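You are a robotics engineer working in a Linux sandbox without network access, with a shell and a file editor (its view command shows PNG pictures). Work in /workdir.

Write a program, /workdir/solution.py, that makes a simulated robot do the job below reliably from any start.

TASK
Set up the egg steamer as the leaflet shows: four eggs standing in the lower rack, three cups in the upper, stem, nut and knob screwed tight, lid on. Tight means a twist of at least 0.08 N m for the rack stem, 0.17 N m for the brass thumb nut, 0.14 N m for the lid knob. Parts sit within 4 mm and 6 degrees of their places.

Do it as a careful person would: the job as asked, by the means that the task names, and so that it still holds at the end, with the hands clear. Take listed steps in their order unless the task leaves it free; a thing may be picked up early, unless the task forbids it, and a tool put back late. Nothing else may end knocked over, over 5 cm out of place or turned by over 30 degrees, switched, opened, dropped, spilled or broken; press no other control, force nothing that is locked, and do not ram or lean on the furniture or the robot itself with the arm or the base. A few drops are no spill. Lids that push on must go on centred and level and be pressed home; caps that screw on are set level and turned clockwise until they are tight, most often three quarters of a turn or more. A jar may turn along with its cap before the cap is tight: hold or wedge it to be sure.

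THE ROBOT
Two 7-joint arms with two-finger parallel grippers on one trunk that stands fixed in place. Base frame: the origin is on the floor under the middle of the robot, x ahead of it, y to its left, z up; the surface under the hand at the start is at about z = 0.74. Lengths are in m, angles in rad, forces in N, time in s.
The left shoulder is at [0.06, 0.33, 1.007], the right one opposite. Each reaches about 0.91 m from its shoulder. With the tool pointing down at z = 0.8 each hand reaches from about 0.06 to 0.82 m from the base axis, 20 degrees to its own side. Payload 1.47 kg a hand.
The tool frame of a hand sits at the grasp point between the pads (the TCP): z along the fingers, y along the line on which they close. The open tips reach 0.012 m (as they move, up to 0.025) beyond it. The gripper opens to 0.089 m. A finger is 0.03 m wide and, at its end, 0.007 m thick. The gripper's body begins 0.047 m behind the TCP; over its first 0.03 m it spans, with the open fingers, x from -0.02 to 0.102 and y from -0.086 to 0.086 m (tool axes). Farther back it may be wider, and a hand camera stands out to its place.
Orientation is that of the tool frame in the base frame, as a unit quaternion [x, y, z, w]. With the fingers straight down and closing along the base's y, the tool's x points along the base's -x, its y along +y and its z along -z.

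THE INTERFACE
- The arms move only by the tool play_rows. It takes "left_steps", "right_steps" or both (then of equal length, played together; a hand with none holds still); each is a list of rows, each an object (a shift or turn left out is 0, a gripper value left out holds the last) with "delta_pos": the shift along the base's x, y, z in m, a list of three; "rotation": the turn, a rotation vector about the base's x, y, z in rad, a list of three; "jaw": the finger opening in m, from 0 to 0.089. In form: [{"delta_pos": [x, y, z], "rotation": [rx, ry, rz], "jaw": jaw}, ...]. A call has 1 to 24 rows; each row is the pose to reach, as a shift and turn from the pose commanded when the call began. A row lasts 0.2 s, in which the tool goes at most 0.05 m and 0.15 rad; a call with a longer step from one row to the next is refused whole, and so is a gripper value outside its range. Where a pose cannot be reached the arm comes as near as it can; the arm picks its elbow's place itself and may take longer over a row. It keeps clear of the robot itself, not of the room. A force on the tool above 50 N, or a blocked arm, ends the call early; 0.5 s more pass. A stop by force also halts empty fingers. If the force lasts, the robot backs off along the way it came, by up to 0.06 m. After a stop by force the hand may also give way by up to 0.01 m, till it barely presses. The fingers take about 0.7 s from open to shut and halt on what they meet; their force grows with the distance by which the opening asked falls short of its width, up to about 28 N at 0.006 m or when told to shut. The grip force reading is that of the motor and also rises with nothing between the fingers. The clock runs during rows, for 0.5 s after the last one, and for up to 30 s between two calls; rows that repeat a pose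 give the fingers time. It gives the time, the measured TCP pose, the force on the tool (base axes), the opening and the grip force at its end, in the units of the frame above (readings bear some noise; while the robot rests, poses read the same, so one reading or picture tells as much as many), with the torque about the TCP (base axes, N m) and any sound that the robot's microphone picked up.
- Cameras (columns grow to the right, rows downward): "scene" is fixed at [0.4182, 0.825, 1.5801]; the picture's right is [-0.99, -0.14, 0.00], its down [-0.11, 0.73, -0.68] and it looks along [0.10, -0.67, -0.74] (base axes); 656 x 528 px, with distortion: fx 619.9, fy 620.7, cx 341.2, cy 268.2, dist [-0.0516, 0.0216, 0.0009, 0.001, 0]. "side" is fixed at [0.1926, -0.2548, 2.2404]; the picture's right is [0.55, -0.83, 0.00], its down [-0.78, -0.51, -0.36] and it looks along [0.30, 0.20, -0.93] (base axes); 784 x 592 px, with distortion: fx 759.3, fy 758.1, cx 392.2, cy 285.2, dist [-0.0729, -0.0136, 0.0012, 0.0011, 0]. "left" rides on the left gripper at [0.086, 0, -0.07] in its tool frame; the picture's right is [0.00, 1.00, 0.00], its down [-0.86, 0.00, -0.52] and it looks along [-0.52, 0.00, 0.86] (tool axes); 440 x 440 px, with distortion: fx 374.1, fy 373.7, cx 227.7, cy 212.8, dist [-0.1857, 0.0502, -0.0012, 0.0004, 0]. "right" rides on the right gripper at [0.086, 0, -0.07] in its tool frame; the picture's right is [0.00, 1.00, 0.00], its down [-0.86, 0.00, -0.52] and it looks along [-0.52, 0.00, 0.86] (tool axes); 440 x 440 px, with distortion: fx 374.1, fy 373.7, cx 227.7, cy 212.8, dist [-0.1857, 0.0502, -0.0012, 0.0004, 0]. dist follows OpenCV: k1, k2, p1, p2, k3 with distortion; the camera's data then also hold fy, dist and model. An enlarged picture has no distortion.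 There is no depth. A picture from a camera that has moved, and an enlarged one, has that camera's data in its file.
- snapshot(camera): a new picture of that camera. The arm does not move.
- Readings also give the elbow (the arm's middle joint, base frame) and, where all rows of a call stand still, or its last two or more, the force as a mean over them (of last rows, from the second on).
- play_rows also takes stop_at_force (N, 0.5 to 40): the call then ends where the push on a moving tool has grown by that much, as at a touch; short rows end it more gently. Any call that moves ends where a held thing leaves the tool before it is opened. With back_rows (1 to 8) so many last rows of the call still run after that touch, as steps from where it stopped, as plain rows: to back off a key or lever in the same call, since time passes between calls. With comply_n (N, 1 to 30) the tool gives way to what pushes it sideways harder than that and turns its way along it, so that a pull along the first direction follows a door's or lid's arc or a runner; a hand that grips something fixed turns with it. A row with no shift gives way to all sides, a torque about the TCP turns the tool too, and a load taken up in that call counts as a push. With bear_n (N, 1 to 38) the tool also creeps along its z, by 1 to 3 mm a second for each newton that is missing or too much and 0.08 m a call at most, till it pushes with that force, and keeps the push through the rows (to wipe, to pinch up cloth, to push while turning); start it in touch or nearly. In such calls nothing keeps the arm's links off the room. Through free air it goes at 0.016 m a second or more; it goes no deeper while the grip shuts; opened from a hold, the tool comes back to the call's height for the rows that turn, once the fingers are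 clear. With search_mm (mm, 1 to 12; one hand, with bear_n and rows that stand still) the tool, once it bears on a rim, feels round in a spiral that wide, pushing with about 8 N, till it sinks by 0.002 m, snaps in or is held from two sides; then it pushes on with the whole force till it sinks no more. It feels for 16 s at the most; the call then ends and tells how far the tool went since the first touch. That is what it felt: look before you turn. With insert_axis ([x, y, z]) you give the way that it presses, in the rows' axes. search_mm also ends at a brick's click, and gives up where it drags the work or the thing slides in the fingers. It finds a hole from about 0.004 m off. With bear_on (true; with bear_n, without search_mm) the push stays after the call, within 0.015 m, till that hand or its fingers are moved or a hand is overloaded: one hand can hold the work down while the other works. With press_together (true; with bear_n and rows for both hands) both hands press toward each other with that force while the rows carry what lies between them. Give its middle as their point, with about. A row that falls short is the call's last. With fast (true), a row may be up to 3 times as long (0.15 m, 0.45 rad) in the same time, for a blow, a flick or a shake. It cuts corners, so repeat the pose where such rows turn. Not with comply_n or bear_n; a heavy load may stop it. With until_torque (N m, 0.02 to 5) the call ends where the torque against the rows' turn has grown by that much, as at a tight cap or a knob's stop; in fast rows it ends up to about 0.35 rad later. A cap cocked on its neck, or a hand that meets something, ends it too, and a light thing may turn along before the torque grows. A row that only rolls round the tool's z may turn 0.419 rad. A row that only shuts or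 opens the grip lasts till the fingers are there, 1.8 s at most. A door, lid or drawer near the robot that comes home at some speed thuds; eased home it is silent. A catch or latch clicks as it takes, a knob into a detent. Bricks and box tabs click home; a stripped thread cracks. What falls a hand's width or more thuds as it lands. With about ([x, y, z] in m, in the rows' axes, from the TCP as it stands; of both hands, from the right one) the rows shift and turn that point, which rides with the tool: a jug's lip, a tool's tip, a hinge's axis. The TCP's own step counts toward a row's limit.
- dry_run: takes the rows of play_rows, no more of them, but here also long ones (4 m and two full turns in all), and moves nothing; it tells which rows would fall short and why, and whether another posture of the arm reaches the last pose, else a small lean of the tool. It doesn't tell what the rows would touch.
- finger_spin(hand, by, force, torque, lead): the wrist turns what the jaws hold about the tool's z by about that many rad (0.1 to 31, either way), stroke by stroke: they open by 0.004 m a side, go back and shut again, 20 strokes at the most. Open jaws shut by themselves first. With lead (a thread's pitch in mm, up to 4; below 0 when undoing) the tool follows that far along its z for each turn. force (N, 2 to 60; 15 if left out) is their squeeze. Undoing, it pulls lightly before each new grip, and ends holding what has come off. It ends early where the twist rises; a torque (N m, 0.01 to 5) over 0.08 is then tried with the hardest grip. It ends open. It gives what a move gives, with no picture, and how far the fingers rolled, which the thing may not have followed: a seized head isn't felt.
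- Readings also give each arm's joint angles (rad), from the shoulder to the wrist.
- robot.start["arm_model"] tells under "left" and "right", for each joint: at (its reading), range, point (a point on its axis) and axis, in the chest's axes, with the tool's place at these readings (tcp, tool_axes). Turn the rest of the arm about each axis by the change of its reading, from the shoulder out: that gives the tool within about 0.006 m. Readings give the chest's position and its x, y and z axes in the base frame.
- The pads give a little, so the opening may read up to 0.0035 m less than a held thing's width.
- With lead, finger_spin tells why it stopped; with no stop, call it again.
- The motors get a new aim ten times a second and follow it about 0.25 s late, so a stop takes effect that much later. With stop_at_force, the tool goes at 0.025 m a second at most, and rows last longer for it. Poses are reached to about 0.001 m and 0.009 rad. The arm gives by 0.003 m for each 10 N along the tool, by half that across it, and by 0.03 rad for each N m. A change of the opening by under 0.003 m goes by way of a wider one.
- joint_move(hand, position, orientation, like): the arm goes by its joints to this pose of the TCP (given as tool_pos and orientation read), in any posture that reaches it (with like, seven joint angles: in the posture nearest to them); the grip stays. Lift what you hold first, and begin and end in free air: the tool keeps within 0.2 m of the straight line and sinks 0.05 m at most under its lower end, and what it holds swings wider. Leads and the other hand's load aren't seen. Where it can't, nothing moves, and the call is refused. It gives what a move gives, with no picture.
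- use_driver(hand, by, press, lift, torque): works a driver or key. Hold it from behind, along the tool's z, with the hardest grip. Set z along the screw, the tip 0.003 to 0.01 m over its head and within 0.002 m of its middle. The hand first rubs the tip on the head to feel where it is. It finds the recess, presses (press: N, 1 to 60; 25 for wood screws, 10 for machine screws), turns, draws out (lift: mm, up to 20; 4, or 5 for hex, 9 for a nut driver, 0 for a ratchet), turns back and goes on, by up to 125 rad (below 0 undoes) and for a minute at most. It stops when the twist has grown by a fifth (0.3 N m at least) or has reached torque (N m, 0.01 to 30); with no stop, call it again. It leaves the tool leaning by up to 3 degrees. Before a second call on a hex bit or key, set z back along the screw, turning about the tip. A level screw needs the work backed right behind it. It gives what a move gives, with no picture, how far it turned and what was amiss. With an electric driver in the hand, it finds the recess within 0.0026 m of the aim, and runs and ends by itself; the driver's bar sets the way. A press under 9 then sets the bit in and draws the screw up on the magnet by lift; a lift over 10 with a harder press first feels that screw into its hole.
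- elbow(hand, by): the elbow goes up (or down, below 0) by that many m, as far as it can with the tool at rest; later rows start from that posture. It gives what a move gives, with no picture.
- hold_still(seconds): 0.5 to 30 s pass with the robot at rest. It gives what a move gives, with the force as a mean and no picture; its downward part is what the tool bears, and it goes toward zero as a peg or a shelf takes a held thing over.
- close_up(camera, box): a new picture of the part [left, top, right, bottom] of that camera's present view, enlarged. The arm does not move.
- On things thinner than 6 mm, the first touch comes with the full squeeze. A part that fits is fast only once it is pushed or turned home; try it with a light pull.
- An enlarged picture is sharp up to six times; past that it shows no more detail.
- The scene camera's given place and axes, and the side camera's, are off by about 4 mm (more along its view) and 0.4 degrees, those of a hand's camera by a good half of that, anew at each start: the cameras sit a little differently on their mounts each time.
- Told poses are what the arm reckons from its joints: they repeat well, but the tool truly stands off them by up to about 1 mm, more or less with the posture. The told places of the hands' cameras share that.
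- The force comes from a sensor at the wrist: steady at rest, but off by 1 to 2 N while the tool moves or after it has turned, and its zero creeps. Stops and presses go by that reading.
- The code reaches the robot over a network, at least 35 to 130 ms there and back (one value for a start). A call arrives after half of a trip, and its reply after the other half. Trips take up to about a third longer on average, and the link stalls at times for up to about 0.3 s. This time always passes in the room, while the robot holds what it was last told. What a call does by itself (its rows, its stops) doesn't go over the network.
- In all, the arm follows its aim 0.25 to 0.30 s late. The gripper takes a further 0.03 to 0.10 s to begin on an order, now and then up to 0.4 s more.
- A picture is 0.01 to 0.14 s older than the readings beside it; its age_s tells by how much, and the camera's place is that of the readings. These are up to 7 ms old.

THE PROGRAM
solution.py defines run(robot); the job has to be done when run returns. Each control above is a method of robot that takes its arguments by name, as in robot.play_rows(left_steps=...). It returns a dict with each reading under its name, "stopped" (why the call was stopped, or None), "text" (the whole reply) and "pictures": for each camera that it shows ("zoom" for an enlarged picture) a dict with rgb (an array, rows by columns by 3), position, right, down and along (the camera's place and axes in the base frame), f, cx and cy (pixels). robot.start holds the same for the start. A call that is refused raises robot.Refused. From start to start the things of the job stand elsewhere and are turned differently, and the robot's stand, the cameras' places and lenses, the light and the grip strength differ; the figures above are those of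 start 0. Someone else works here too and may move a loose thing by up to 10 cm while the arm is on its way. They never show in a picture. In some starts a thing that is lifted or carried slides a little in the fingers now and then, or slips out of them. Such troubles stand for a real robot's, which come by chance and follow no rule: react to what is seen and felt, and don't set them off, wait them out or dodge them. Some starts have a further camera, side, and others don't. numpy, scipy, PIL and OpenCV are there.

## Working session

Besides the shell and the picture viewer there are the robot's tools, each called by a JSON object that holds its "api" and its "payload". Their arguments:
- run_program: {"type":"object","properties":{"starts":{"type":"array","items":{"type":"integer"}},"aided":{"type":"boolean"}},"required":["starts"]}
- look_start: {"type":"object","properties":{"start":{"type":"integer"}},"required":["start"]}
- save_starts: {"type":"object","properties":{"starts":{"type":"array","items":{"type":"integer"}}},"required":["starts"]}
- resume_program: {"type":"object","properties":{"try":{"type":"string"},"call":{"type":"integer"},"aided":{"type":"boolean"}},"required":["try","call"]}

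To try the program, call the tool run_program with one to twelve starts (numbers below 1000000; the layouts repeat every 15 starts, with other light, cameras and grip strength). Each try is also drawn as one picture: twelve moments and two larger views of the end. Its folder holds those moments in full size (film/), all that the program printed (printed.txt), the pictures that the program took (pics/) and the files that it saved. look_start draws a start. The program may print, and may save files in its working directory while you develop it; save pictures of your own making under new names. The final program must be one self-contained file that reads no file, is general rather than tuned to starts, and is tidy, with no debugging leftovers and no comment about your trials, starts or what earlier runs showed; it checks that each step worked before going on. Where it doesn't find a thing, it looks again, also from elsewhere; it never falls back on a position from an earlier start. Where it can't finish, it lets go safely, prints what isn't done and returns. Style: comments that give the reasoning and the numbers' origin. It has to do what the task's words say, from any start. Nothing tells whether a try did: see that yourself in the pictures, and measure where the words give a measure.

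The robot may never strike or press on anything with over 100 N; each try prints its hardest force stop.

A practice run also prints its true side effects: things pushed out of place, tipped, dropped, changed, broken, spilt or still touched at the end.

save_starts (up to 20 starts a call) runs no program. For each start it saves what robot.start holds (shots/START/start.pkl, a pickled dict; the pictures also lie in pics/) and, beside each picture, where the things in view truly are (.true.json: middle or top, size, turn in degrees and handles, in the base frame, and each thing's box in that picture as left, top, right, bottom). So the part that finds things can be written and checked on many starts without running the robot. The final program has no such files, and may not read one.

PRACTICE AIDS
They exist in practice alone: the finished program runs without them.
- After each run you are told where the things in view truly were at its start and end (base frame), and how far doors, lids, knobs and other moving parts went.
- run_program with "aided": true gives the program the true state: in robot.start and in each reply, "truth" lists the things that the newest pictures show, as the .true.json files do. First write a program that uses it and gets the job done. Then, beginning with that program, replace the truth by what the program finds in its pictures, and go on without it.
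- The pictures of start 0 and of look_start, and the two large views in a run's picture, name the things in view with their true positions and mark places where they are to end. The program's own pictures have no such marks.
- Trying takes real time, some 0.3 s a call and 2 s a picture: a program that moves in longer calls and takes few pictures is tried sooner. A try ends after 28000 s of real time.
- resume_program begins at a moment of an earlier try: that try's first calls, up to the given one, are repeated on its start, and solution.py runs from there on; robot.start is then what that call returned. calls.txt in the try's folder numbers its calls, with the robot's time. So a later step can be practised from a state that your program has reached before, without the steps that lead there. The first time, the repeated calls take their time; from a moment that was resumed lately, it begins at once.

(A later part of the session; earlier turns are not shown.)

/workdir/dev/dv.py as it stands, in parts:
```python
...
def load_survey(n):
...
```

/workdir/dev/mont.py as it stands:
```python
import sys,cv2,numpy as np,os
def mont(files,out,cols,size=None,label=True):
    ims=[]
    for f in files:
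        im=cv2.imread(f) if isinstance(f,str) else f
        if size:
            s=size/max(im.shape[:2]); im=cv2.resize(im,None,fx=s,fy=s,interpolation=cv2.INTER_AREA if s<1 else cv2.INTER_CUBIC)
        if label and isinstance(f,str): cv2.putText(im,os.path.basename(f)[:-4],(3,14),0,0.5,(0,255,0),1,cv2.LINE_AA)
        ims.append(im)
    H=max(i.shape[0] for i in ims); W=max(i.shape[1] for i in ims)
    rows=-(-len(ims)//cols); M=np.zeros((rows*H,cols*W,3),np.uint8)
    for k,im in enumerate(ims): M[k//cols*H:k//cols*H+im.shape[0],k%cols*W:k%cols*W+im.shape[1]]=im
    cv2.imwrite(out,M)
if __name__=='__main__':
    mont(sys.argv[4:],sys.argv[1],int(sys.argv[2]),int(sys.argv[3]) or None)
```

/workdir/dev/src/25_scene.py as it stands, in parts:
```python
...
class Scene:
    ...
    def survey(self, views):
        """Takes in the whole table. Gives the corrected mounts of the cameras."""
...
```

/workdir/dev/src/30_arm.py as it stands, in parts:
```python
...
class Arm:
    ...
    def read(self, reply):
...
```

```bash
cd /workdir; sed -n 291,600p dev/src/40_job.py
```

```text
        self.clasp(arm, thing.shape, plan.take_opening)
        arm.load, arm.plan = Thing(thing.shape, arm.pose.inverse() @ thing.pose), plan
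        self.scene.things.remove(thing)
        self.go(arm, plan.take.shifted(UP * LIFT), shift=0.02)
        self.check_grip(arm)

    def check_grip(self, arm):
        if not arm.grips(arm.load.shape):
            raise Setback(f"the {arm.load.shape.name} has slipped")

    def aimed(self, plan):
        """The tool's pose that sets the part on its place, now that it is known how it sits in the hand."""
        held = plan.arm.load.pose
        pose = plan.put @ held
        pose = pose.turned(swing(pose.axis, plan.aim.axis))
        pose = pose.turned(turn(-UP * plan.place.skew(plan.thing.shape, pose)))
        return Pose(plan.place.pose.p + plan.rest, pose.R) @ held.inverse()

    def touch(self, arm, tool, entry, force):
        """Lowers the load from a little above where it may engage. Gives how far above `tool` it came to rest."""
        above = tool.shifted(UP * max(entry + 4 * MM, arm.pose.p[2] - tool.p[2]))
        self.go(arm, Pose([*arm.pose.p[:2], above.p[2]], arm.pose.R), above, shift=0.01)
        height = arm.lower(tool, entry, force)
        self.check_grip(arm)
        return height

    def put(self, plan):
        """Sets the part down by feel. Where it lands on a rim or a stud, it is lifted and tried again a little aside:
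        sliding it about would drag the loose racks along."""
        arm, thing, place = plan.arm, plan.thing, plan.place
        self.travel(arm, plan.put.shifted(UP * (place.entry + 0.035)))
        self.check_grip(arm)
        view = arm.look()
        self.check_hold(arm, view)
        if place.on.shape:
            self.recheck(place.on, [view], [Thing(thing.shape, view.tool @ arm.load.pose)])
        tool, top, sink = self.aimed(plan), place.entry, place.entry - place.thread
        if 0 < sink < 5 * MM:  # heights are only good to a millimetre or two, so feel the stud's top first
            top = self.touch(arm, tool.shifted(6 * MM * tool.R[:, 1]), top, 4)
        enough = top - sink + (min(sink / 2, 3 * MM) or 3 * MM) if place.on.shape else 0.01
        for aside in POKES if sink else POKES[:1]:
            height = self.touch(arm, tool.shifted(aside), top, 2.5 if thing.shape.grip.gentle else 4)
            if enough < height < top - 1.5 * MM:  # on the chamfer, or rubbing
                height = arm.lower(tool.shifted(aside), top, 6)
            if height < enough:
                return self.release(plan, place.pose.p[2] + plan.rest[2] + place.thread)
        raise Setback(f"the {thing.shape.name} doesn't go down")

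    def release(self, plan, height):
        arm, thing = plan.arm, plan.thing
        pose = arm.pose @ arm.load.pose
        arm.grip(plan.put_opening)
        thing.pose, arm.load = Pose([*pose.p[:2], height], pose.R), None
        self.scene.things.append(thing)

    def set_down(self, arm):
        """Stands what the hand holds on a free spot."""
        if not arm.grips(arm.load.shape):
            return self.write_off(arm)
        thing, relief, plans = Thing(arm.load.shape, arm.pose @ arm.load.pose), self.scene.relief(), []
        righted = thing.pose.turned(swing(thing.pose.axis, UP)) if thing.pose.tilt < 30 * DEG else thing.pose
        for stop in self.stops(thing, relief):
            pose = righted.shifted(stop.pose.p - [*righted.p[:2], thing.shape.lowest(righted)])
            tools = [pose.turned(turn(UP * heading)) @ arm.load.pose.inverse() for heading in HEADINGS]
            cost, gaps = costs([arm], tools, thing.shape.grip.width, relief)
            k = cost.argmin()
            plans.append(Plan(cost[0, k], arm, thing, stop, (arm.pose, tools[k]), (0, gaps[k])))
        self.put(min(plans, key=lambda plan: plan.cost))

    def write_off(self, arm):
        """The load has slipped. If the fingers have caught it by another part, it goes back where it came from. The next
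        look will tell how it has landed."""
        plan = arm.plan
        if arm.width > 1 * MM:
            self.travel(arm, plan.take.shifted(UP * LIFT))
            arm.lower(plan.take, LIFT, 3)
            arm.grip(plan.take_opening)
        slipped, arm.load = Thing(arm.load.shape, arm.pose @ arm.load.pose), None
        if slipped.apart(plan.thing) < 0.02:
            self.scene.things.append(plan.thing)
        else:
            self.lose(slipped)

    def recover(self):
        for arm in self.arms:
            if arm.load:
                self.set_down(arm)

    def bring(self, shape, place):
        """Brings a part to its place, by way of a stop if need be, and again if it doesn't sit right."""
        thing, handled, doubt = None, False, False
        for attempt in range(8):
            try:
                self.recover()
                if thing not in self.scene.things:
                    thing = self.find(shape)
                plan = self.choose(thing, place, handled)
                # A large part hides its place from the camera, in the hand and when it is on it.
                if (doubt or shape.radius > 0.05) and thing.apart(place.on) > 0.03:
                    self.examine(plan.arm, place.on, plan.put.R)
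                self.examine(plan.arm, thing, plan.take.R)
                plan = self.choose(thing, place, handled)
                self.take(plan, wary=attempt < 4)
                doubt = True
                self.put(plan)
                handled, doubt = True, False
                if plan.place is place and self.misfit(plan.arm, thing, place) < 0.7:
                    thing.place = place
                    self.built.append(thing)
                    return thing
            except Setback as setback:
                print("Trying again:", setback)
        raise Failure(f"the {shape.name} can't be brought to its place")

    # Screwing ---------------------------------------------------------------------------------------------------

    def press(self, arm, newtons):
        """Pressing on a part keeps its base from turning along. The arm is springy: aiming 1 mm too low pushes with
        1.15 N, and pushes straight down if the aim also lies a third of that nearer to the shoulder."""
        way = (-UP - level(arm.bearing(arm.pose.p)) / 3) * newtons / 1.15 * MM
        arm.play([{"delta_pos": (way * share).tolist()} for share in (0.5, 1)])

    def stroke(self, arm, shape, start, opening, newtons=7):
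        """Turns the part down its thread by 220 degrees, and tells whether it may have met its seat. The sensor's zero
        drifts by up to 0.1 N m as the hand turns, so the stop is set above that."""
        self.go(arm, start)
        self.clasp(arm, shape, opening)
        self.press(arm, newtons)
        stopped = arm.play([{"rotation": [0, 0, -0.16 * k]} for k in range(1, 25)], until_torque=0.12)["stopped"]
        twist = arm.torque[2]
        if not stopped:
            self.press(arm, -newtons)
        arm.grip(opening)
        return stopped or twist - arm.torque[2] > SEATED

    def tighten(self, arm, shape, start, opening, newtons):
        """Turns on in steps of 2 degrees till the twist is FIRM or has stopped growing. Gives the twist, read against the
        sensor's zero in the same posture."""
        self.go(arm, start)
        zero, twists = arm.torque[2], []
        self.clasp(arm, shape, opening)
        self.press(arm, newtons)
        while len(twists) < 30:
            arm.play([{"rotation": [0, 0, -0.04]}])
            twists.append(arm.torque[2])
            still_running = len(twists) > 5 and max(twists) < zero + SEATED
            if twists[-1] > zero + FIRM or len(twists) - np.argmax(twists) > 6 or still_running:
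                break
        self.press(arm, -newtons)
        arm.grip(opening)
        return max(twists) - arm.torque[2]

    def drive(self, arm, shape, tool, opening):
        """Runs the part down and tightens it. Too light a push lets its base turn along and too hard a one makes the
        pads slip, so several are tried. The thread keeps the most twist that it has had, less what it takes to run."""
        self.travel(arm, tool(1.9), opening)
        self.go(arm, tool(1.9), stop_at_force=4)
        pushes, tries, most = PUSHES[shape], 0, 0.0
        for _ in range(24):  # twice what the longest thread takes
            if self.stroke(arm, shape, tool(1.9), opening):
                twist = self.tighten(arm, shape, tool(0.8), opening, pushes[tries % len(pushes)])
                tries, most = tries + int(twist > SEATED), max(most, twist)
                if most > TIGHT[shape] + (0.05 if tries < len(pushes) else 0.015):
                    return self.tight.append(shape)
        raise Failure(f"the {shape.name} doesn't get tight")

    def straighten(self, arm, part, tool, opening, home):
        """Lifts what the part is screwed to just clear by it, and sets it down on its place."""
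        base = part.place.on
        tool = tool.shifted((base.pose.p - tool.p) * [1, 1, 0])
        self.travel(arm, tool, opening)
        self.go(arm, tool, stop_at_force=3)
        self.clasp(arm, part.shape, opening)
        back, shift = turn(-UP * home.skew(base.shape, base.pose)), (home.pose.p - base.pose.p) * [1, 1, 0]
        goal = tool.turned(back).shifted(shift)
        self.go(arm, tool.shifted(UP * 7 * MM), goal.shifted(UP * 7 * MM), shift=2 * MM)
        arm.lower(goal, 0, 3)
        arm.grip(opening)
        base.pose = base.pose.turned(back).shifted(shift)

    def screw(self, part, round_it):
        """Screws the part tight. Its base may turn and wander with that, and is then set right in what is round it."""
        shape, base, pot = part.shape, part.place.on, self.built[0]
        hold, opening = holds(shape, [0.0])[0][2], shape.grip.width + 14 * MM

        def tool(arm, roll):
            """On the pot's axis, as the part works its way onto the axis that it is turned about."""
            return upright([*pot.pose.p[:2], part.place.pose.p[2]], arm.bearing(pot.pose.p) + roll) @ hold

        arm = min(self.arms, key=lambda arm: strain(arm, tool(arm, 0)) + 0.5 * arm.parked)
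        for attempt in range(6):
            try:
                self.park(self.other(arm))
                if shape not in self.tight:
                    if attempt:
                        self.examine(arm, base, tool(arm, 0).R)
                    self.drive(arm, shape, functools.partial(tool, arm), opening)
                home = Place(round_it, UP * (base.pose.p - round_it.pose.p)[2], yaw=pot.pose.yaw - round_it.pose.yaw)
                misfit = self.misfit(arm, base, home)
                part.pose = part.place.pose
                if misfit < 0.45 + 0.1 * attempt:
                    return
                self.straighten(arm, part, tool(arm, 0), opening, home)
            except Setback as setback:
                print("Trying again:", setback)
        raise Failure(f"the {shape.name} can't be screwed on as it should be")

    def assemble(self):
        """The leaflet's steps. The heights follow from the parts' outlines; an egg sinks 9.6 mm into its hole. The nut
        takes more twist than the pads can give the stem, and so turns that on by some 2 degrees, and the cup rack too."""
        pot = self.built[0]
        rack = self.bring(EGG_RACK, Place(pot, UP * 5 * MM))
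        stem = self.bring(STEM, Place(rack, UP * 40.5 * MM, entry=11, thread=3))
        self.screw(stem, pot)
        for hole in EGG_RACK.hole_centres():
            self.bring(EGG, Place(rack, hole - UP * 9.6 * MM))
        ring = self.bring(RING, Place(pot, UP * 46 * MM, entry=6))
        yaw = pot.pose.yaw - stem.pose.yaw + rack.place.skew(EGG_RACK, rack.pose) + 2 * DEG
        upper = self.bring(CUP_RACK, Place(stem, UP * 51.8 * MM, entry=25, yaw=yaw))
        self.screw(self.bring(NUT, Place(upper, UP * 16 * MM, entry=9.5, thread=6.5)), ring)
        for hole in CUP_RACK.hole_centres():
            self.bring(CUP, Place(upper, hole - UP * 15.5 * MM))
        lid = self.bring(LID, Place(ring, UP * 72 * MM, entry=6))
        self.screw(self.bring(KNOB, Place(lid, UP * 31 * MM, entry=11, thread=3)), ring)

    def retire(self):
        """Lets go of whatever is held, on the table if it can, else on what is below it, and takes the hands away."""
        for arm in self.arms:
            for step in (self.set_down, self.give_up_load, self.park):
                try:
                    if arm.load or step == self.park:
                        step(arm)
                except Setback as setback:
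                    print("While letting go:", setback)

    def give_up_load(self, arm):
        arm.move(arm.pose.shifted(UP * (TABLE - 0.005 - arm.load.shape.lowest(arm.pose @ arm.load.pose))), shift=2 * MM,
                 stop_at_force=3)
        arm.grip(arm.width + 2 * GAPS[0])
        arm.load = None

    def undone(self):
        missing = {shape: count - sum(thing.shape is shape for thing in self.built) for shape, count in NEEDED.items()}
        return ([f"{count} {shape.name} to be put in place" for shape, count in missing.items() if count and shape is not POT]
                + [f"the {shape.name} to be screwed tight" for shape in TIGHT if shape not in self.tight])


def run(robot):
    job = Job(robot)
    try:
        job.survey()
        job.assemble()
        print("The steamer is set up.")
    except (Setback, Failure) as failure:
        print(f"Stopped, as {failure}. Not done:", "; ".join(job.undone()) or "the last check")
    job.retire()
```

```bash
cd /workdir; cat dev/hooks.py dev/resume.sh dev/det.sh dev/t_det.py dev/dv.py dev/sub.py
```

```text
# ---- dev hooks: logging against the truth, checkpoints, resume ----
import pickle as _pk, time as _time, traceback as _tb, io as _io, os as _os
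np.set_printoptions(precision=1, suppress=True, linewidth=200)
RESUME = None   # (folder, step)
STOP_AFTER = 99
_NAMES = {'steamer pot': POT, 'egg rack': EGG_RACK, 'steamer ring': RING, 'cup rack': CUP_RACK, 'glass steamer lid': LID,
          'brown hen egg': EGG, 'poaching cup': CUP, 'rack stem': STEM, 'brass thumb nut': NUT, 'lid knob': KNOB}
_SH = {s.name: s for s in list(NEEDED) + [TRAY, LEAFLET, EGG_HOLDER]}
class D: calls = 0; t = 0; truth = []; step = 0; pic = 0; f = None; last = None; job = None
def log(*a):
    if D.f is None: D.f = open('dev.log', 'w')
    print(f'[{D.calls} {D.t:.0f}s]', *a, file=D.f, flush=True)
class Logged:
    def __init__(s, r): s.r = r; s.start = r.start; s.Refused = r.Refused
    def __getattr__(s, name):
        def call(**k):
            try: rep = getattr(s.r, name)(**k)
            except s.r.Refused as e:
                D.calls += 1; log('REFUSED', name, str(e)[:200]); raise
            D.calls += 1; D.t = rep.get('t', D.t); D.last = rep
            if rep.get('truth') and name in ('snapshot', 'close_up'): D.truth = rep['truth']
            if name == 'hold_still': log('  settle')
            if name == 'play_rows': D.text = rep.get('text', '')
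            if rep.get('stopped') and 'as was asked' not in str(rep['stopped']) and 'torque grew' not in str(rep['stopped']): log('  stopped:', str(rep['stopped'])[:150])
            if 'right_elbow' in rep and rep['right_elbow'][1] < -0.48: log('  ELBOW', np.array(rep['right_elbow']) * 1e3)
            for key in rep:
                if 'sound' in key or 'heard' in key: log('  SOUND', key, rep[key])
            return rep
        return call
class _P(_pk.Pickler):
    def persistent_id(s, o):
        if isinstance(o, (Shape, Board)): return ('shape', o.name)
        if o in (Thing, Pose, Scene) if isinstance(o, type) else False: return ('class', o.__name__)
class _U(_pk.Unpickler):
    def persistent_load(s, k): return _SH[k[1]] if k[0] == 'shape' else globals()[k[1]]
def _plain(t): return None if t is None else (t.shape.name, t.pose.p, t.pose.R, t.score)
def _thing(x): return None if x is None else Thing(_SH[x[0]], Pose(x[1], x[2]), x[3])
def err(shape, pose):
    m = pose.out(shape.middle)
    L = [t for t in D.truth if _NAMES.get(t['name']) is shape and np.linalg.norm(np.array(t['centre']) - m) < 0.03]
    s = f"at {(m * 1e3).round(1)} tilt {np.degrees(pose.tilt):.1f}"
    if not L: return s
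    t = min(L, key=lambda t: np.linalg.norm(np.array(t['centre']) - m))
    y = f" dyaw {np.degrees(wrap(pose.yaw - (t['yaw'] + 90) * DEG, 2 * np.pi / shape.folds)):.1f}" if shape.folds else ''
    return s + f"/{t['tilt']} ERR {(m - t['centre']) * 1e3}{y}"
def hook(cls, name, after=None, before=None):
    f = getattr(cls, name)
    def g(self, *a, **k):
        pre = before(self, *a, **k) if before else None
        r = f(self, *a, **k)
        if after: after(self, r, pre, *a, **k)
        return r
    setattr(cls, name, g)
def _saved(arm, view, pre):
    D.pic += 1; view.n = D.pic
    j = D.job
    _pk.dump(dict(picture=D.last['pictures'][arm.side], side=arm.side, p=arm.pose.p, R=arm.pose.R, width=arm.width,
                  mount=(arm.mount.p, arm.mount.R), wood=arm.wood, load=_plain(arm.load), truth=D.truth, call=D.calls,
                  things=[_plain(t) for t in j.scene.things]), open(f'v{D.pic:03d}.pkl', 'wb'))
hook(Arm, 'look', _saved)
def _show(p):
    f = lambda t: f"h{np.degrees(tool_heading(t)):.0f} l{np.degrees(angle_between(t.axis, -UP)):.0f}"
    gr = p.thing.shape.grip; g = p.held.out([0, 0, gr.height])
    return (f"{p.arm.side[0]} c{p.cost:.1f} {f(p.take)} > {f(p.put)} off{g[0] * 1e3:.0f} d{(tip_reach(gr.width) - g[2]) * 1e3:.1f} "
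            f"gaps{(p.take_opening - gr.width) * 500:.0f},{(p.put_opening - gr.width) * 500:.0f} to {p.place.pose.p * 1e3}")
hook(Job, 'take', lambda j, r, pre, p, **k: log(f'  took w{p.arm.width * 1e3:.1f} f{p.arm.squeeze:.0f} off{(p.arm.pose.p - p.take.p) * 1e3}'),
     lambda j, p, **k: log('  plan', _show(p)))
hook(Job, 'confirm', lambda j, r, pre, arm, t, *a, **k: log(f'  examine {[v.n for v in r] or ("NOT THERE", D.pic)} {t.shape.name} s{t.score:.2f}', err(t.shape, t.pose)))
hook(Job, 'check_hold', lambda j, r, pre, arm, v: log(f'  hold [{v.n}] moved {(arm.load.pose.out(arm.load.shape.middle) - pre.out(arm.load.shape.middle)) * 1e3} turned {np.degrees(turn_of(arm.load.pose.R @ pre.R.T))}', err(arm.load.shape, v.tool @ arm.load.pose)),
     lambda j, arm, v: arm.load.pose)
hook(Job, 'aimed', lambda j, r, pre, p: p.place.on.shape and log('  on', p.place.on.shape.name, err(p.place.on.shape, p.place.on.pose)))
hook(Arm, 'lower', lambda a, r, pre, goal, *x, **k: log(f'  lower -> {r * 1e3:.1f} xy {(a.pose.p - goal.p)[:2] * 1e3} F {a.force - pre}'), lambda a, *x, **k: a.force)
def _sat(j, r, pre, arm, t, place):
    log(f'  sits {r:.2f} off {(t.middle - place.pose.out(t.shape.middle)) * 1e3} yaw {np.degrees(wrap(t.pose.yaw - place.pose.yaw, 2 * np.pi / max(t.shape.folds, 1))) * bool(t.shape.folds):.1f}', err(t.shape, t.pose))
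hook(Job, 'misfit', _sat)
hook(Job, 'find', lambda j, r, pre, sh: pre and log('  found', sh.name, f's{r.score:.2f}', err(sh, r.pose)), lambda j, sh: sh in j.lost)
hook(Scene, 'suspects', lambda s, r, pre, sh, *a: log(f'  suspects [{D.pic}]', *[f'{t.middle[:2] * 1e3} t{np.degrees(t.pose.tilt):.0f} s{t.score:.2f}/{t.seen:.1f};' for t in r[:4]]))
hook(Job, 'straighten', None, lambda j, *a: log('  straighten'))
hook(Job, 'set_down', None, lambda j, arm: log(f'  set_down w{arm.width * 1e3:.1f}'))
hook(Job, 'follow_pot', lambda j, r, pre: log('  follow_pot', err(POT, j.built[0].pose)))
def _str(j, r, pre, arm, *a):
    D.strokes = getattr(D, 'strokes', 0) + 1
    if r: log(f'  stroke {D.strokes} {arm.side} roll {arm.roll(arm.pose):.2f}')
hook(Job, 'stroke', _str)
hook(Job, 'drive', None, lambda *a: setattr(D, 'strokes', 0))
_fit = fit
def fit(shape, pose, views, priors, *a, **k):
    r = _fit(shape, pose, views, priors, *a, **k)
    if priors == (3, 3, 0, 0, 0, 0): log(f'  last look [{views[0].n}] s{r.score:.2f} seen {r.seen:.2f} {(r.pose.p - pose.p)[:2] * 1e3}')
    if priors == (2, 2, 0, 0, 0, 1): log(f'  recheck {shape.name} s{r.score:.2f} seen {r.seen:.2f} {(r.pose.p - pose.p)[:2] * 1e3}')
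    return r
hook(Failure, '__init__', lambda s, r, pre, *a: log('FAILURE', *a))
def _tw(j, arm, *a): D.tw = []; return arm.torque[2]
hook(Arm, 'play', lambda a, r, pre, *x, **k: hasattr(D, 'tw') and D.tw.append(round(a.torque[2] * 100)))
hook(Job, 'tighten', lambda j, r, pre, arm, sh, s, o, n: log(f'  tighten {n}N -> {r:.2f}', *D.tw), _tw)
hook(Arm, 'unfold', None, lambda a, p: D.step > 1 and log('  unfold', a.side, a.joints))
def _sb(s, r, pre, *a):
    log('SETBACK', *a)
    if 'falls short' in str(a): log('   ', [x.joints.round(2).tolist() for x in D.job.arms], getattr(D, 'text', '')[:400])
hook(Setback, '__init__', _sb)
def _save(job):
    s = job.scene
    _pk.dump(dict(things=[_plain(t) for t in s.things], built=[s.things.index(t) for t in job.built], clutter=s.clutter, known=s.known,
                  arms=[(a.mount.p, a.mount.R, a.wood, a.parked) for a in job.arms], calls=D.calls), open(f'state{D.step}.pkl', 'wb'))
def _load(job, path):
    d = _pk.load(open(path, 'rb')); s = job.scene
    s.things = [_thing(x) for x in d['things']]; s.clutter, s.known = d['clutter'], d['known']; job.built = [s.things[k] for k in d['built']]
    for a, (p, R, wood, parked) in zip(job.arms, d['arms']): a.mount, a.wood, a.parked = Pose(p, R), wood, parked
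    D.calls = d['calls']
class Enough(BaseException): pass
def _step(name):
    f = getattr(Job, name)
    def g(self, *a, **k):
        if getattr(D, 'inside', False): return f(self, *a, **k)
        D.step += 1; D.job = self
        if RESUME and D.step < RESUME[1]:
            if name == 'survey': _load(self, f'{RESUME[0]}/state{RESUME[1]}.pkl'); D.k = 0
            if name == 'screw': self.tight.append(a[0].shape)
            if name == 'bring': D.k += 1; self.built[D.k].place = a[1]; return self.built[D.k]
            return
        if D.step > STOP_AFTER: _save(self); log(f'END before step {D.step}'); raise Enough
        if name != 'survey': _save(self)
        log(f'STEP {D.step} {name}', getattr(a[0], 'name', None) or getattr(getattr(a[0], 'shape', None), 'name', '') if a else '')
        D.inside = True
        try: return f(self, *a, **k)
        finally: D.inside = False
    setattr(Job, name, g)
for _n in ('survey', 'bring', 'screw'): _step(_n)
_run = run
def run(robot):
    if RESUME:
        Arm.calibrate = lambda s, p: None
        if 'arm_model' not in robot.start:
            robot.start['arm_model'] = _pk.load(open('/workdir/shots/0/start.pkl', 'rb'))['arm_model']
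        robot.start.setdefault('pictures', {})
        for s in ('left', 'right'): robot.start['pictures'].setdefault(s, None)
    try: _run(Logged(robot))
    except Enough: pass
    except Exception: log(_tb.format_exc()); print(_tb.format_exc()[-200:])
    log('DONE')
#!/bin/bash
# usage: dev/resume.sh runfolder step [stop_after] [extra dev file]  -> builds solution.py, prints the call number
cd /workdir
sed "s#^RESUME = None#RESUME = ('/workdir/runs/$1', $2)#; s#^STOP_AFTER = 99#STOP_AFTER = ${3:-99}#" dev/hooks.py > /tmp/hooks_r.py
dev/build.sh $4 /tmp/hooks_r.py
python3 -c "import pickle;print('call',pickle.load(open('/workdir/runs/$1/state$2.pkl','rb'))['calls'])"
cd /workdir; (OMP_NUM_THREADS=1 python3 dev/t_det.py 16 17 18 19 20 21 22 23 > /tmp/o1 &  OMP_NUM_THREADS=1 python3 dev/t_det.py 24 25 26 27 28 29 30 >/tmp/o2; wait); sed 's/ yaw0 tilt 0\/0//g' /tmp/o1 /tmp/o2 | grep -v ' min '
exec(open('/workdir/dev/dv.py').read())
def check(n,verbose=False):
    arms,V,T=load_survey(n); S=Scene(); t0=time.time(); found=S.survey(V); dt=time.time()-t0
    out=[];errs=[]
    for t in T:
        if t['name'] not in NAMES: continue
        sh=NAMES[t['name']]; c=np.array(t['centre']); L=[x for x in S.all(sh) if np.linalg.norm(x.middle-c)<0.015]
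        if not L: out.append(f"MISS {sh.name} {c}"); continue
        x=L[0]; e=(x.middle-c)*1e3; dy=np.degrees(wrap(x.pose.yaw-tpose(t).yaw,2*np.pi/sh.folds)) if sh.folds else 0; x.ok=True
        errs.append((sh.name,x.score,*e,dy))
        if np.abs(e).max()>2.5 or abs(dy)>2 or abs(np.degrees(x.pose.tilt)-t['tilt'])>2 or t['tilt']>5 or x.score<0.45: out.append(f"{sh.name} s{x.score:.2f} e{e.round(1)} yaw{dy:.0f} tilt {np.degrees(x.pose.tilt):.0f}/{t['tilt']}")
    out+=[f"FALSE {x.shape.name} {x.middle} {x.score:.2f}" for x in S.things if x.shape in NEEDED and not hasattr(x,'ok')]
    print(n,f'{dt:.0f}s',[len(S.all(k)) for k in (TRAY,LEAFLET,EGG_HOLDER)],'; '.join(out),flush=True)
    return S,V,errs
if __name__=='__main__':
    E=[]
    for n in map(int,sys.argv[1:]):
        S,V,e=check(n); E+=e; pickle.dump(([(x.shape.name,x.pose.p,x.pose.R,x.score) for x in S.things],S.clutter,S.known),open(f'/tmp/scene{n}.pkl','wb'))
    for k in sorted({e[0] for e in E}):
        a=np.array([e[1:] for e in E if e[0]==k]); print(k,'min',a[:,0].min().round(2),a.mean(0),a.std(0)[1:])
import sys,glob,pickle,os,json,time
sys.path.insert(0,'/workdir/dev')
from mont import mont
for _f in sorted(glob.glob('/workdir/dev/src/*.py')): exec(compile(open(_f).read(),_f,'exec'))
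np.set_printoptions(precision=2,suppress=True,linewidth=170)
def draw(view,items,scale=1,plain=False):
    im=cv2.resize(view.rgb[:,:,::-1],None,fx=scale,fy=scale,interpolation=cv2.INTER_CUBIC)
    for sh,pose in items:
        o=view.outline(sh,pose,5.0,plain)
        for u in o[1][view.sees(pose.out(o[0]))]:
            u=(u+0.5)*scale-0.5
            cv2.circle(im,(int(u[0]*16),int(u[1]*16)),10,(0,255,0),-1,cv2.LINE_AA,4)
    return im
def load_survey(n):
    d=pickle.load(open(glob.glob(f'/workdir/runs/0[01][90]_start{n}/survey.pkl')[0],'rb'))
    class RB: start=d['start']
    arms={s:Arm(RB,s) for s in ('left','right')}
    for s,a in arms.items(): a.calibrate(d['start']['pictures'][s])
    views=[];T={}
    for t,s,p,a,tr in d['views']:
        A=arms[s]; A.pose=Pose(a['p'],a['R']); A.width=a['w']; v=A.view_of(p); v.tag=t; views.append(v)
        if not v.blocked.any(): v.blocked[265:,:115]=1; v.blocked[265:,335:]=1
        for x in tr:
            if not any(y['name']==x['name'] and np.linalg.norm(np.subtract(y['centre'],x['centre']))<0.004 for y in T.values()): T[len(T)]=x
    return arms,views,list(T.values())
def rect(v,z,x0,x1,y0,y1,res=0.001):
    Y,X=np.meshgrid(np.arange(y1,y0,-res),np.arange(x1,x0,-res)); P=np.dstack([X,Y,X*0+z]); px=v.project(P)
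    return v.sample(v.rgb,px)[:,:,::-1]*v.shows(px)[...,None]
def tri(views,pix):
    A=np.zeros((3,3));b=np.zeros(3)
    for v,p in zip(views,pix):
        r=v.rays([p])[0]; M=np.eye(3)-np.outer(r,r); A+=M; b+=M@v.camera.p
    return np.linalg.solve(A,b)
NAMES={'steamer pot':POT,'egg rack':EGG_RACK,'steamer ring':RING,'cup rack':CUP_RACK,'glass steamer lid':LID,'brown hen egg':EGG,'poaching cup':CUP,'rack stem':STEM,'brass thumb nut':NUT,'lid knob':KNOB}
def tpose(t):
    sh=NAMES[t['name']]; return upright(np.array(t['centre'])-UP*sh.height/2,(t['yaw']+90)*DEG)
def scene_of(n):
    L,c,k=pickle.load(open(f'/tmp/scene{n}.pkl','rb')); S=Scene(); S.clutter=c; S.known=k
    by={s.name:s for s in list(NEEDED)+[TRAY,LEAFLET,EGG_HOLDER]}
    S.things=[Thing(by[a],Pose(p,R),s) for a,p,R,s in L]; return S
def crop(v,items,c,half=45,scale=4,plain=False):
    im=draw(v,items,scale,plain); u=(v.project(c)+0.5)*scale
    return cv2.getRectSubPix(im,(2*half*scale,)*2,tuple(map(float,u)))
def sub(f,a,b):
    f=f if '/' in f else __import__('glob').glob(f'/workdir/dev/src/{f}*.py')[0]
    s=open(f).read(); assert s.count(a)==1,(f,a[:60],s.count(a)); open(f,'w').write(s.replace(a,b))
```

```bash
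cd /workdir
cat > /tmp/p1.py <<'E'
exec(open('/workdir/dev/dv.py').read())
import cProfile,pstats,resource
t0=time.process_time()
arms,V,T=load_survey(22); print('load',time.process_time()-t0, resource.getrusage(0).ru_maxrss/1e3,'MB', len(V))
S=Scene()
pr=cProfile.Profile(); pr.enable(); t0=time.process_time(); w0=time.time()
S.survey(V)
pr.disable(); print('cpu',time.process_time()-t0,'wall',time.time()-w0, resource.getrusage(0).ru_maxrss/1e3,'MB')
pstats.Stats(pr).sort_stats('cumtime').print_stats(32)
E
python3 /tmp/p1.py 2>&1 | cut -c1-150 | grep -v '^$'; free -m; nproc; ls -la runs/024_start22 | head -30; tail -5 runs/024_start22/calls.txt; cat runs/024_start22/printed.txt | tail
```

```text
load 0.4859288300000001 171.848 MB 10
cpu 33.635260988 wall 30.52799940109253 407.88 MB
         8742983 function calls (8733862 primitive calls) in 30.519 seconds
   Ordered by: cumulative time
   List reduced from 284 to 32 due to restriction <32>
   ncalls  tottime  percall  cumtime  percall filename:lineno(function)
        1    0.001    0.001   30.528   30.528 /workdir/dev/src/25_scene.py:223(survey)
        4    0.003    0.001   29.131    7.283 /workdir/dev/src/25_scene.py:187(take_in)
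     2566    1.424    0.001   17.459    0.007 /workdir/dev/src/20_vision.py:265(match)
       13    0.100    0.008   15.478    1.191 /workdir/dev/src/25_scene.py:111(spots)
       79    0.001    0.000   13.646    0.173 /workdir/dev/src/25_scene.py:162(posed)
       21    0.317    0.015   13.287    0.633 /workdir/dev/src/25_scene.py:76(scan)
      219    0.020    0.000    8.600    0.039 /workdir/dev/src/20_vision.py:248(fit)
       79    0.002    0.000    7.861    0.100 /workdir/dev/src/25_scene.py:133(standing)
   104622    4.802    0.000    7.035    0.000 /workdir/dev/src/20_vision.py:48(project)
    10376    0.166    0.000    6.138    0.001 /workdir/dev/src/20_vision.py:112(outline)
       22    0.002    0.000    5.748    0.261 /workdir/dev/src/25_scene.py:148(fallen)
     3803    0.485    0.000    5.645    0.001 /workdir/dev/src/20_vision.py:137(__init__)
   392547    4.883    0.000    4.883    0.000 {method 'reduce' of 'numpy.ufunc' objects}
      105    0.004    0.000    4.877    0.046 /workdir/dev/src/20_vision.py:282(best_match)
     9121    1.178    0.000    4.413    0.000 /workdir/dev/src/10_shapes.py:47(edges)
    27404    1.619    0.000    4.357    0.000 /workdir/dev/src/20_vision.py:72(shows)
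    10886    0.433    0.000    3.168    0.000 /workdir/dev/src/20_vision.py:118(sees)
      659    0.109    0.000    2.288    0.003 /workdir/dev/src/20_vision.py:175(settle)
      219    0.026    0.000    2.001    0.009 /workdir/dev/src/20_vision.py:227(judge)
       45    0.000    0.000    1.958    0.044 /workdir/dev/src/25_scene.py:144(<genexpr>)
    35741    0.095    0.000    1.624    0.000 /workdir/dev/src/20_vision.py:159(moved)
    39001    0.030    0.000    1.560    0.000 {method 'all' of 'numpy.ndarray' objects}
     9448    0.014    0.000    1.531    0.000 /workdir/dev/src/20_vision.py:260(<lambda>)
    25873    0.024    0.000    1.504    0.000 {method 'mean' of 'numpy.ndarray' objects}
   229467    1.474    0.000    1.503    0.000 /workdir/dev/src/00_head.py:67(into)
    91257    0.051    0.000    1.499    0.000 {method 'sum' of 'numpy.ndarray' objects}
       13    0.156    0.012    1.467    0.113 /workdir/dev/src/25_scene.py:97(tinted)
    16887    0.062    0.000    1.442    0.000 /workdir/dev/src/20_vision.py:95(sample)
               total        used        free      shared  buff/cache   available
Mem:            3984         392        3501          13         318        3591
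Swap:              0           0           0
2
total 8164
drwxr-xr-x  4 agent agent    4096 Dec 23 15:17 .
drwxr-xr-x 71 agent agent    4096 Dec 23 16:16 ..
-rw-r--r--  1 agent agent     474 Jan  1  1970 calls.txt
-rw-r--r--  1 agent agent      40 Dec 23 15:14 dev.log
drwxr-xr-x  2 agent agent    4096 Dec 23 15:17 film
-rw-r--r--  1 agent agent 1196525 Jan  1  1970 film.png
drwxr-xr-x  2 agent agent    4096 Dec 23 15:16 pics
-rw-r--r--  1 agent agent       0 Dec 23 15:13 printed.txt
-rw-r--r--  1 agent agent  105657 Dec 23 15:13 solution.py
-rw-r--r--  1 agent agent  583905 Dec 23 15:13 v001.pkl
-rw-r--r--  1 agent agent  583905 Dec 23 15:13 v002.pkl
-rw-r--r--  1 agent agent  583905 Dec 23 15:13 v003.pkl
-rw-r--r--  1 agent agent  583905 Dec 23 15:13 v004.pkl
-rw-r--r--  1 agent agent  583905 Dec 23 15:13 v005.pkl
-rw-r--r--  1 agent agent  583905 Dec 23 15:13 v006.pkl
-rw-r--r--  1 agent agent  583906 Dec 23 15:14 v007.pkl
-rw-r--r--  1 agent agent  583906 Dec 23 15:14 v008.pkl
-rw-r--r--  1 agent agent  583906 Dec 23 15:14 v009.pkl
-rw-r--r--  1 agent agent  583906 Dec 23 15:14 v010.pkl
-rw-r--r--  1 agent agent  583906 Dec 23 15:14 v011.pkl
-rw-r--r--  1 agent agent  583906 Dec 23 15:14 v012.pkl
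21 25.6 s play_rows
22 26.7 s hold_still
23 26.8 s snapshot
24 30.6 s play_rows
25 30.7 s snapshot
```

```bash
cd /workdir; grep -n "\.shows(\|\.focal\|\.centre\b\|\.dist\b\|\.tint(\|directions(\|_directions\|\.blocked\|\.light\|\.chroma" dev/src/*.py dev/*.py | cut -c1-170
```

```text
dev/src/20_vision.py:14:        self.focal = np.array([picture["f"], picture.get("fy", picture["f"])], float)
dev/src/20_vision.py:15:        self.centre = np.array([picture["cx"], picture["cy"]], float)
dev/src/20_vision.py:16:        self.dist = np.array(picture.get("dist", np.zeros(5)), float)
dev/src/20_vision.py:18:        self.blocked = np.zeros(self.rgb.shape[:2], np.uint8)
dev/src/20_vision.py:20:        self._directions, self._tints = {}, None
dev/src/20_vision.py:23:        self.chroma, self.light = logs[..., :2] - logs[..., 1:], logs[..., 1]
dev/src/20_vision.py:28:        alike = self.chroma[(np.abs(self.chroma - [0.25, 0.42]) < [0.2, 0.27]).all(2)]
dev/src/20_vision.py:35:            red, yellow = np.moveaxis(self.chroma - self.wood, 2, 0).astype(np.float32)
dev/src/20_vision.py:37:            darker = np.float32(np.median(self.light[self.blocked == 0])) - self.light
dev/src/20_vision.py:45:        light = (45 * self.light).astype(np.uint8)
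dev/src/20_vision.py:52:        if self.dist.any():
dev/src/20_vision.py:53:            k1, k2, p1, p2, k3 = self.dist
dev/src/20_vision.py:58:        return np.stack([x, y], -1) * self.focal + self.centre
dev/src/20_vision.py:61:        matrix = np.array([[self.focal[0], 0, self.centre[0]], [0, self.focal[1], self.centre[1]], [0, 0, 1]])
dev/src/20_vision.py:62:        flat = cv2.undistortPoints(np.array(pixels, float).reshape(-1, 1, 2), matrix, self.dist)[:, 0]
dev/src/20_vision.py:70:        return max(self.camera.into(point)[2], 0.02) / self.focal[0]
dev/src/20_vision.py:75:        return inside & (self.blocked[index[..., 1], index[..., 0]] == 0)
dev/src/20_vision.py:82:            cv2.fillConvexPoly(self.blocked, hull, 1)
dev/src/20_vision.py:87:        view.blocked, view._directions = self.blocked.copy(), {}
dev/src/20_vision.py:91:                cv2.circle(view.blocked, self.project(point).round().astype(int).tolist(),
dev/src/20_vision.py:100:    def directions(self, blur):
dev/src/20_vision.py:103:        if blur not in self._directions:
dev/src/20_vision.py:108:            field[self.blocked > 0] = 0
dev/src/20_vision.py:109:            self._directions[blur] = cv2.GaussianBlur(field, (0, 0), blur) if blur else field
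dev/src/20_vision.py:110:        return self._directions[blur]
dev/src/20_vision.py:119:        seen = self.shows(self.project(points)) & (self.camera.into(points)[:, 2] > 0.02)
dev/src/20_vision.py:156:        self.strength = np.where((b > a) & (b >= c) & view.shows(line[:, 2:-2], 1), strength, 0)
dev/src/20_vision.py:243:                    share *= 0.3 + 0.7 * view.sample(view.tint(shape.tint), view.project(points)[None]).mean()
dev/src/20_vision.py:270:        usable = np.flatnonzero(view.sees(pose.out(own), others) | ~view.shows(pixels))
dev/src/20_vision.py:276:            along = (view.sample(view.directions(blur), pixels) * np.c_[x * x - y * y, 2 * x * y]).sum(2)
dev/src/20_vision.py:277:            shown = view.shows(pixels)
dev/src/25_scene.py:103:            size = min(shape.radius, 0.04) / view.pixel_size(view.on_plane([view.centre], TABLE)[0])
dev/src/25_scene.py:104:            tint = view.tint(shape.tint) * (view.blocked == 0)
dev/src/25_scene.py:108:            tinted = np.maximum(tinted, blurred[index[:, 1], index[:, 0]] * view.shows(pixels))
dev/src/25_scene.py:212:            off = view.chroma[index[:, 1], index[:, 0]] - view.wood
dev/src/25_scene.py:213:            seen |= view.shows(pixels)
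dev/src/25_scene.py:214:            wooden |= view.shows(pixels) & (off.sum(1) > -0.28)  # yellow and brown things count as wood here
dev/cal0.py:11:    for v in views: v.blocked[265:,:100]=1; v.blocked[265:,350:]=1
dev/cal3.py:15:        v.blocked[265:,:100]=1; v.blocked[265:,350:]=1
dev/cal5.py:7:    if v.dist.any(): v.blocked[265:,:100]=1; v.blocked[265:,350:]=1
dev/dv.py:22:        if not v.blocked.any(): v.blocked[265:,:115]=1; v.blocked[265:,335:]=1
dev/dv.py:28:    return v.sample(v.rgb,px)[:,:,::-1]*v.shows(px)[...,None]
```

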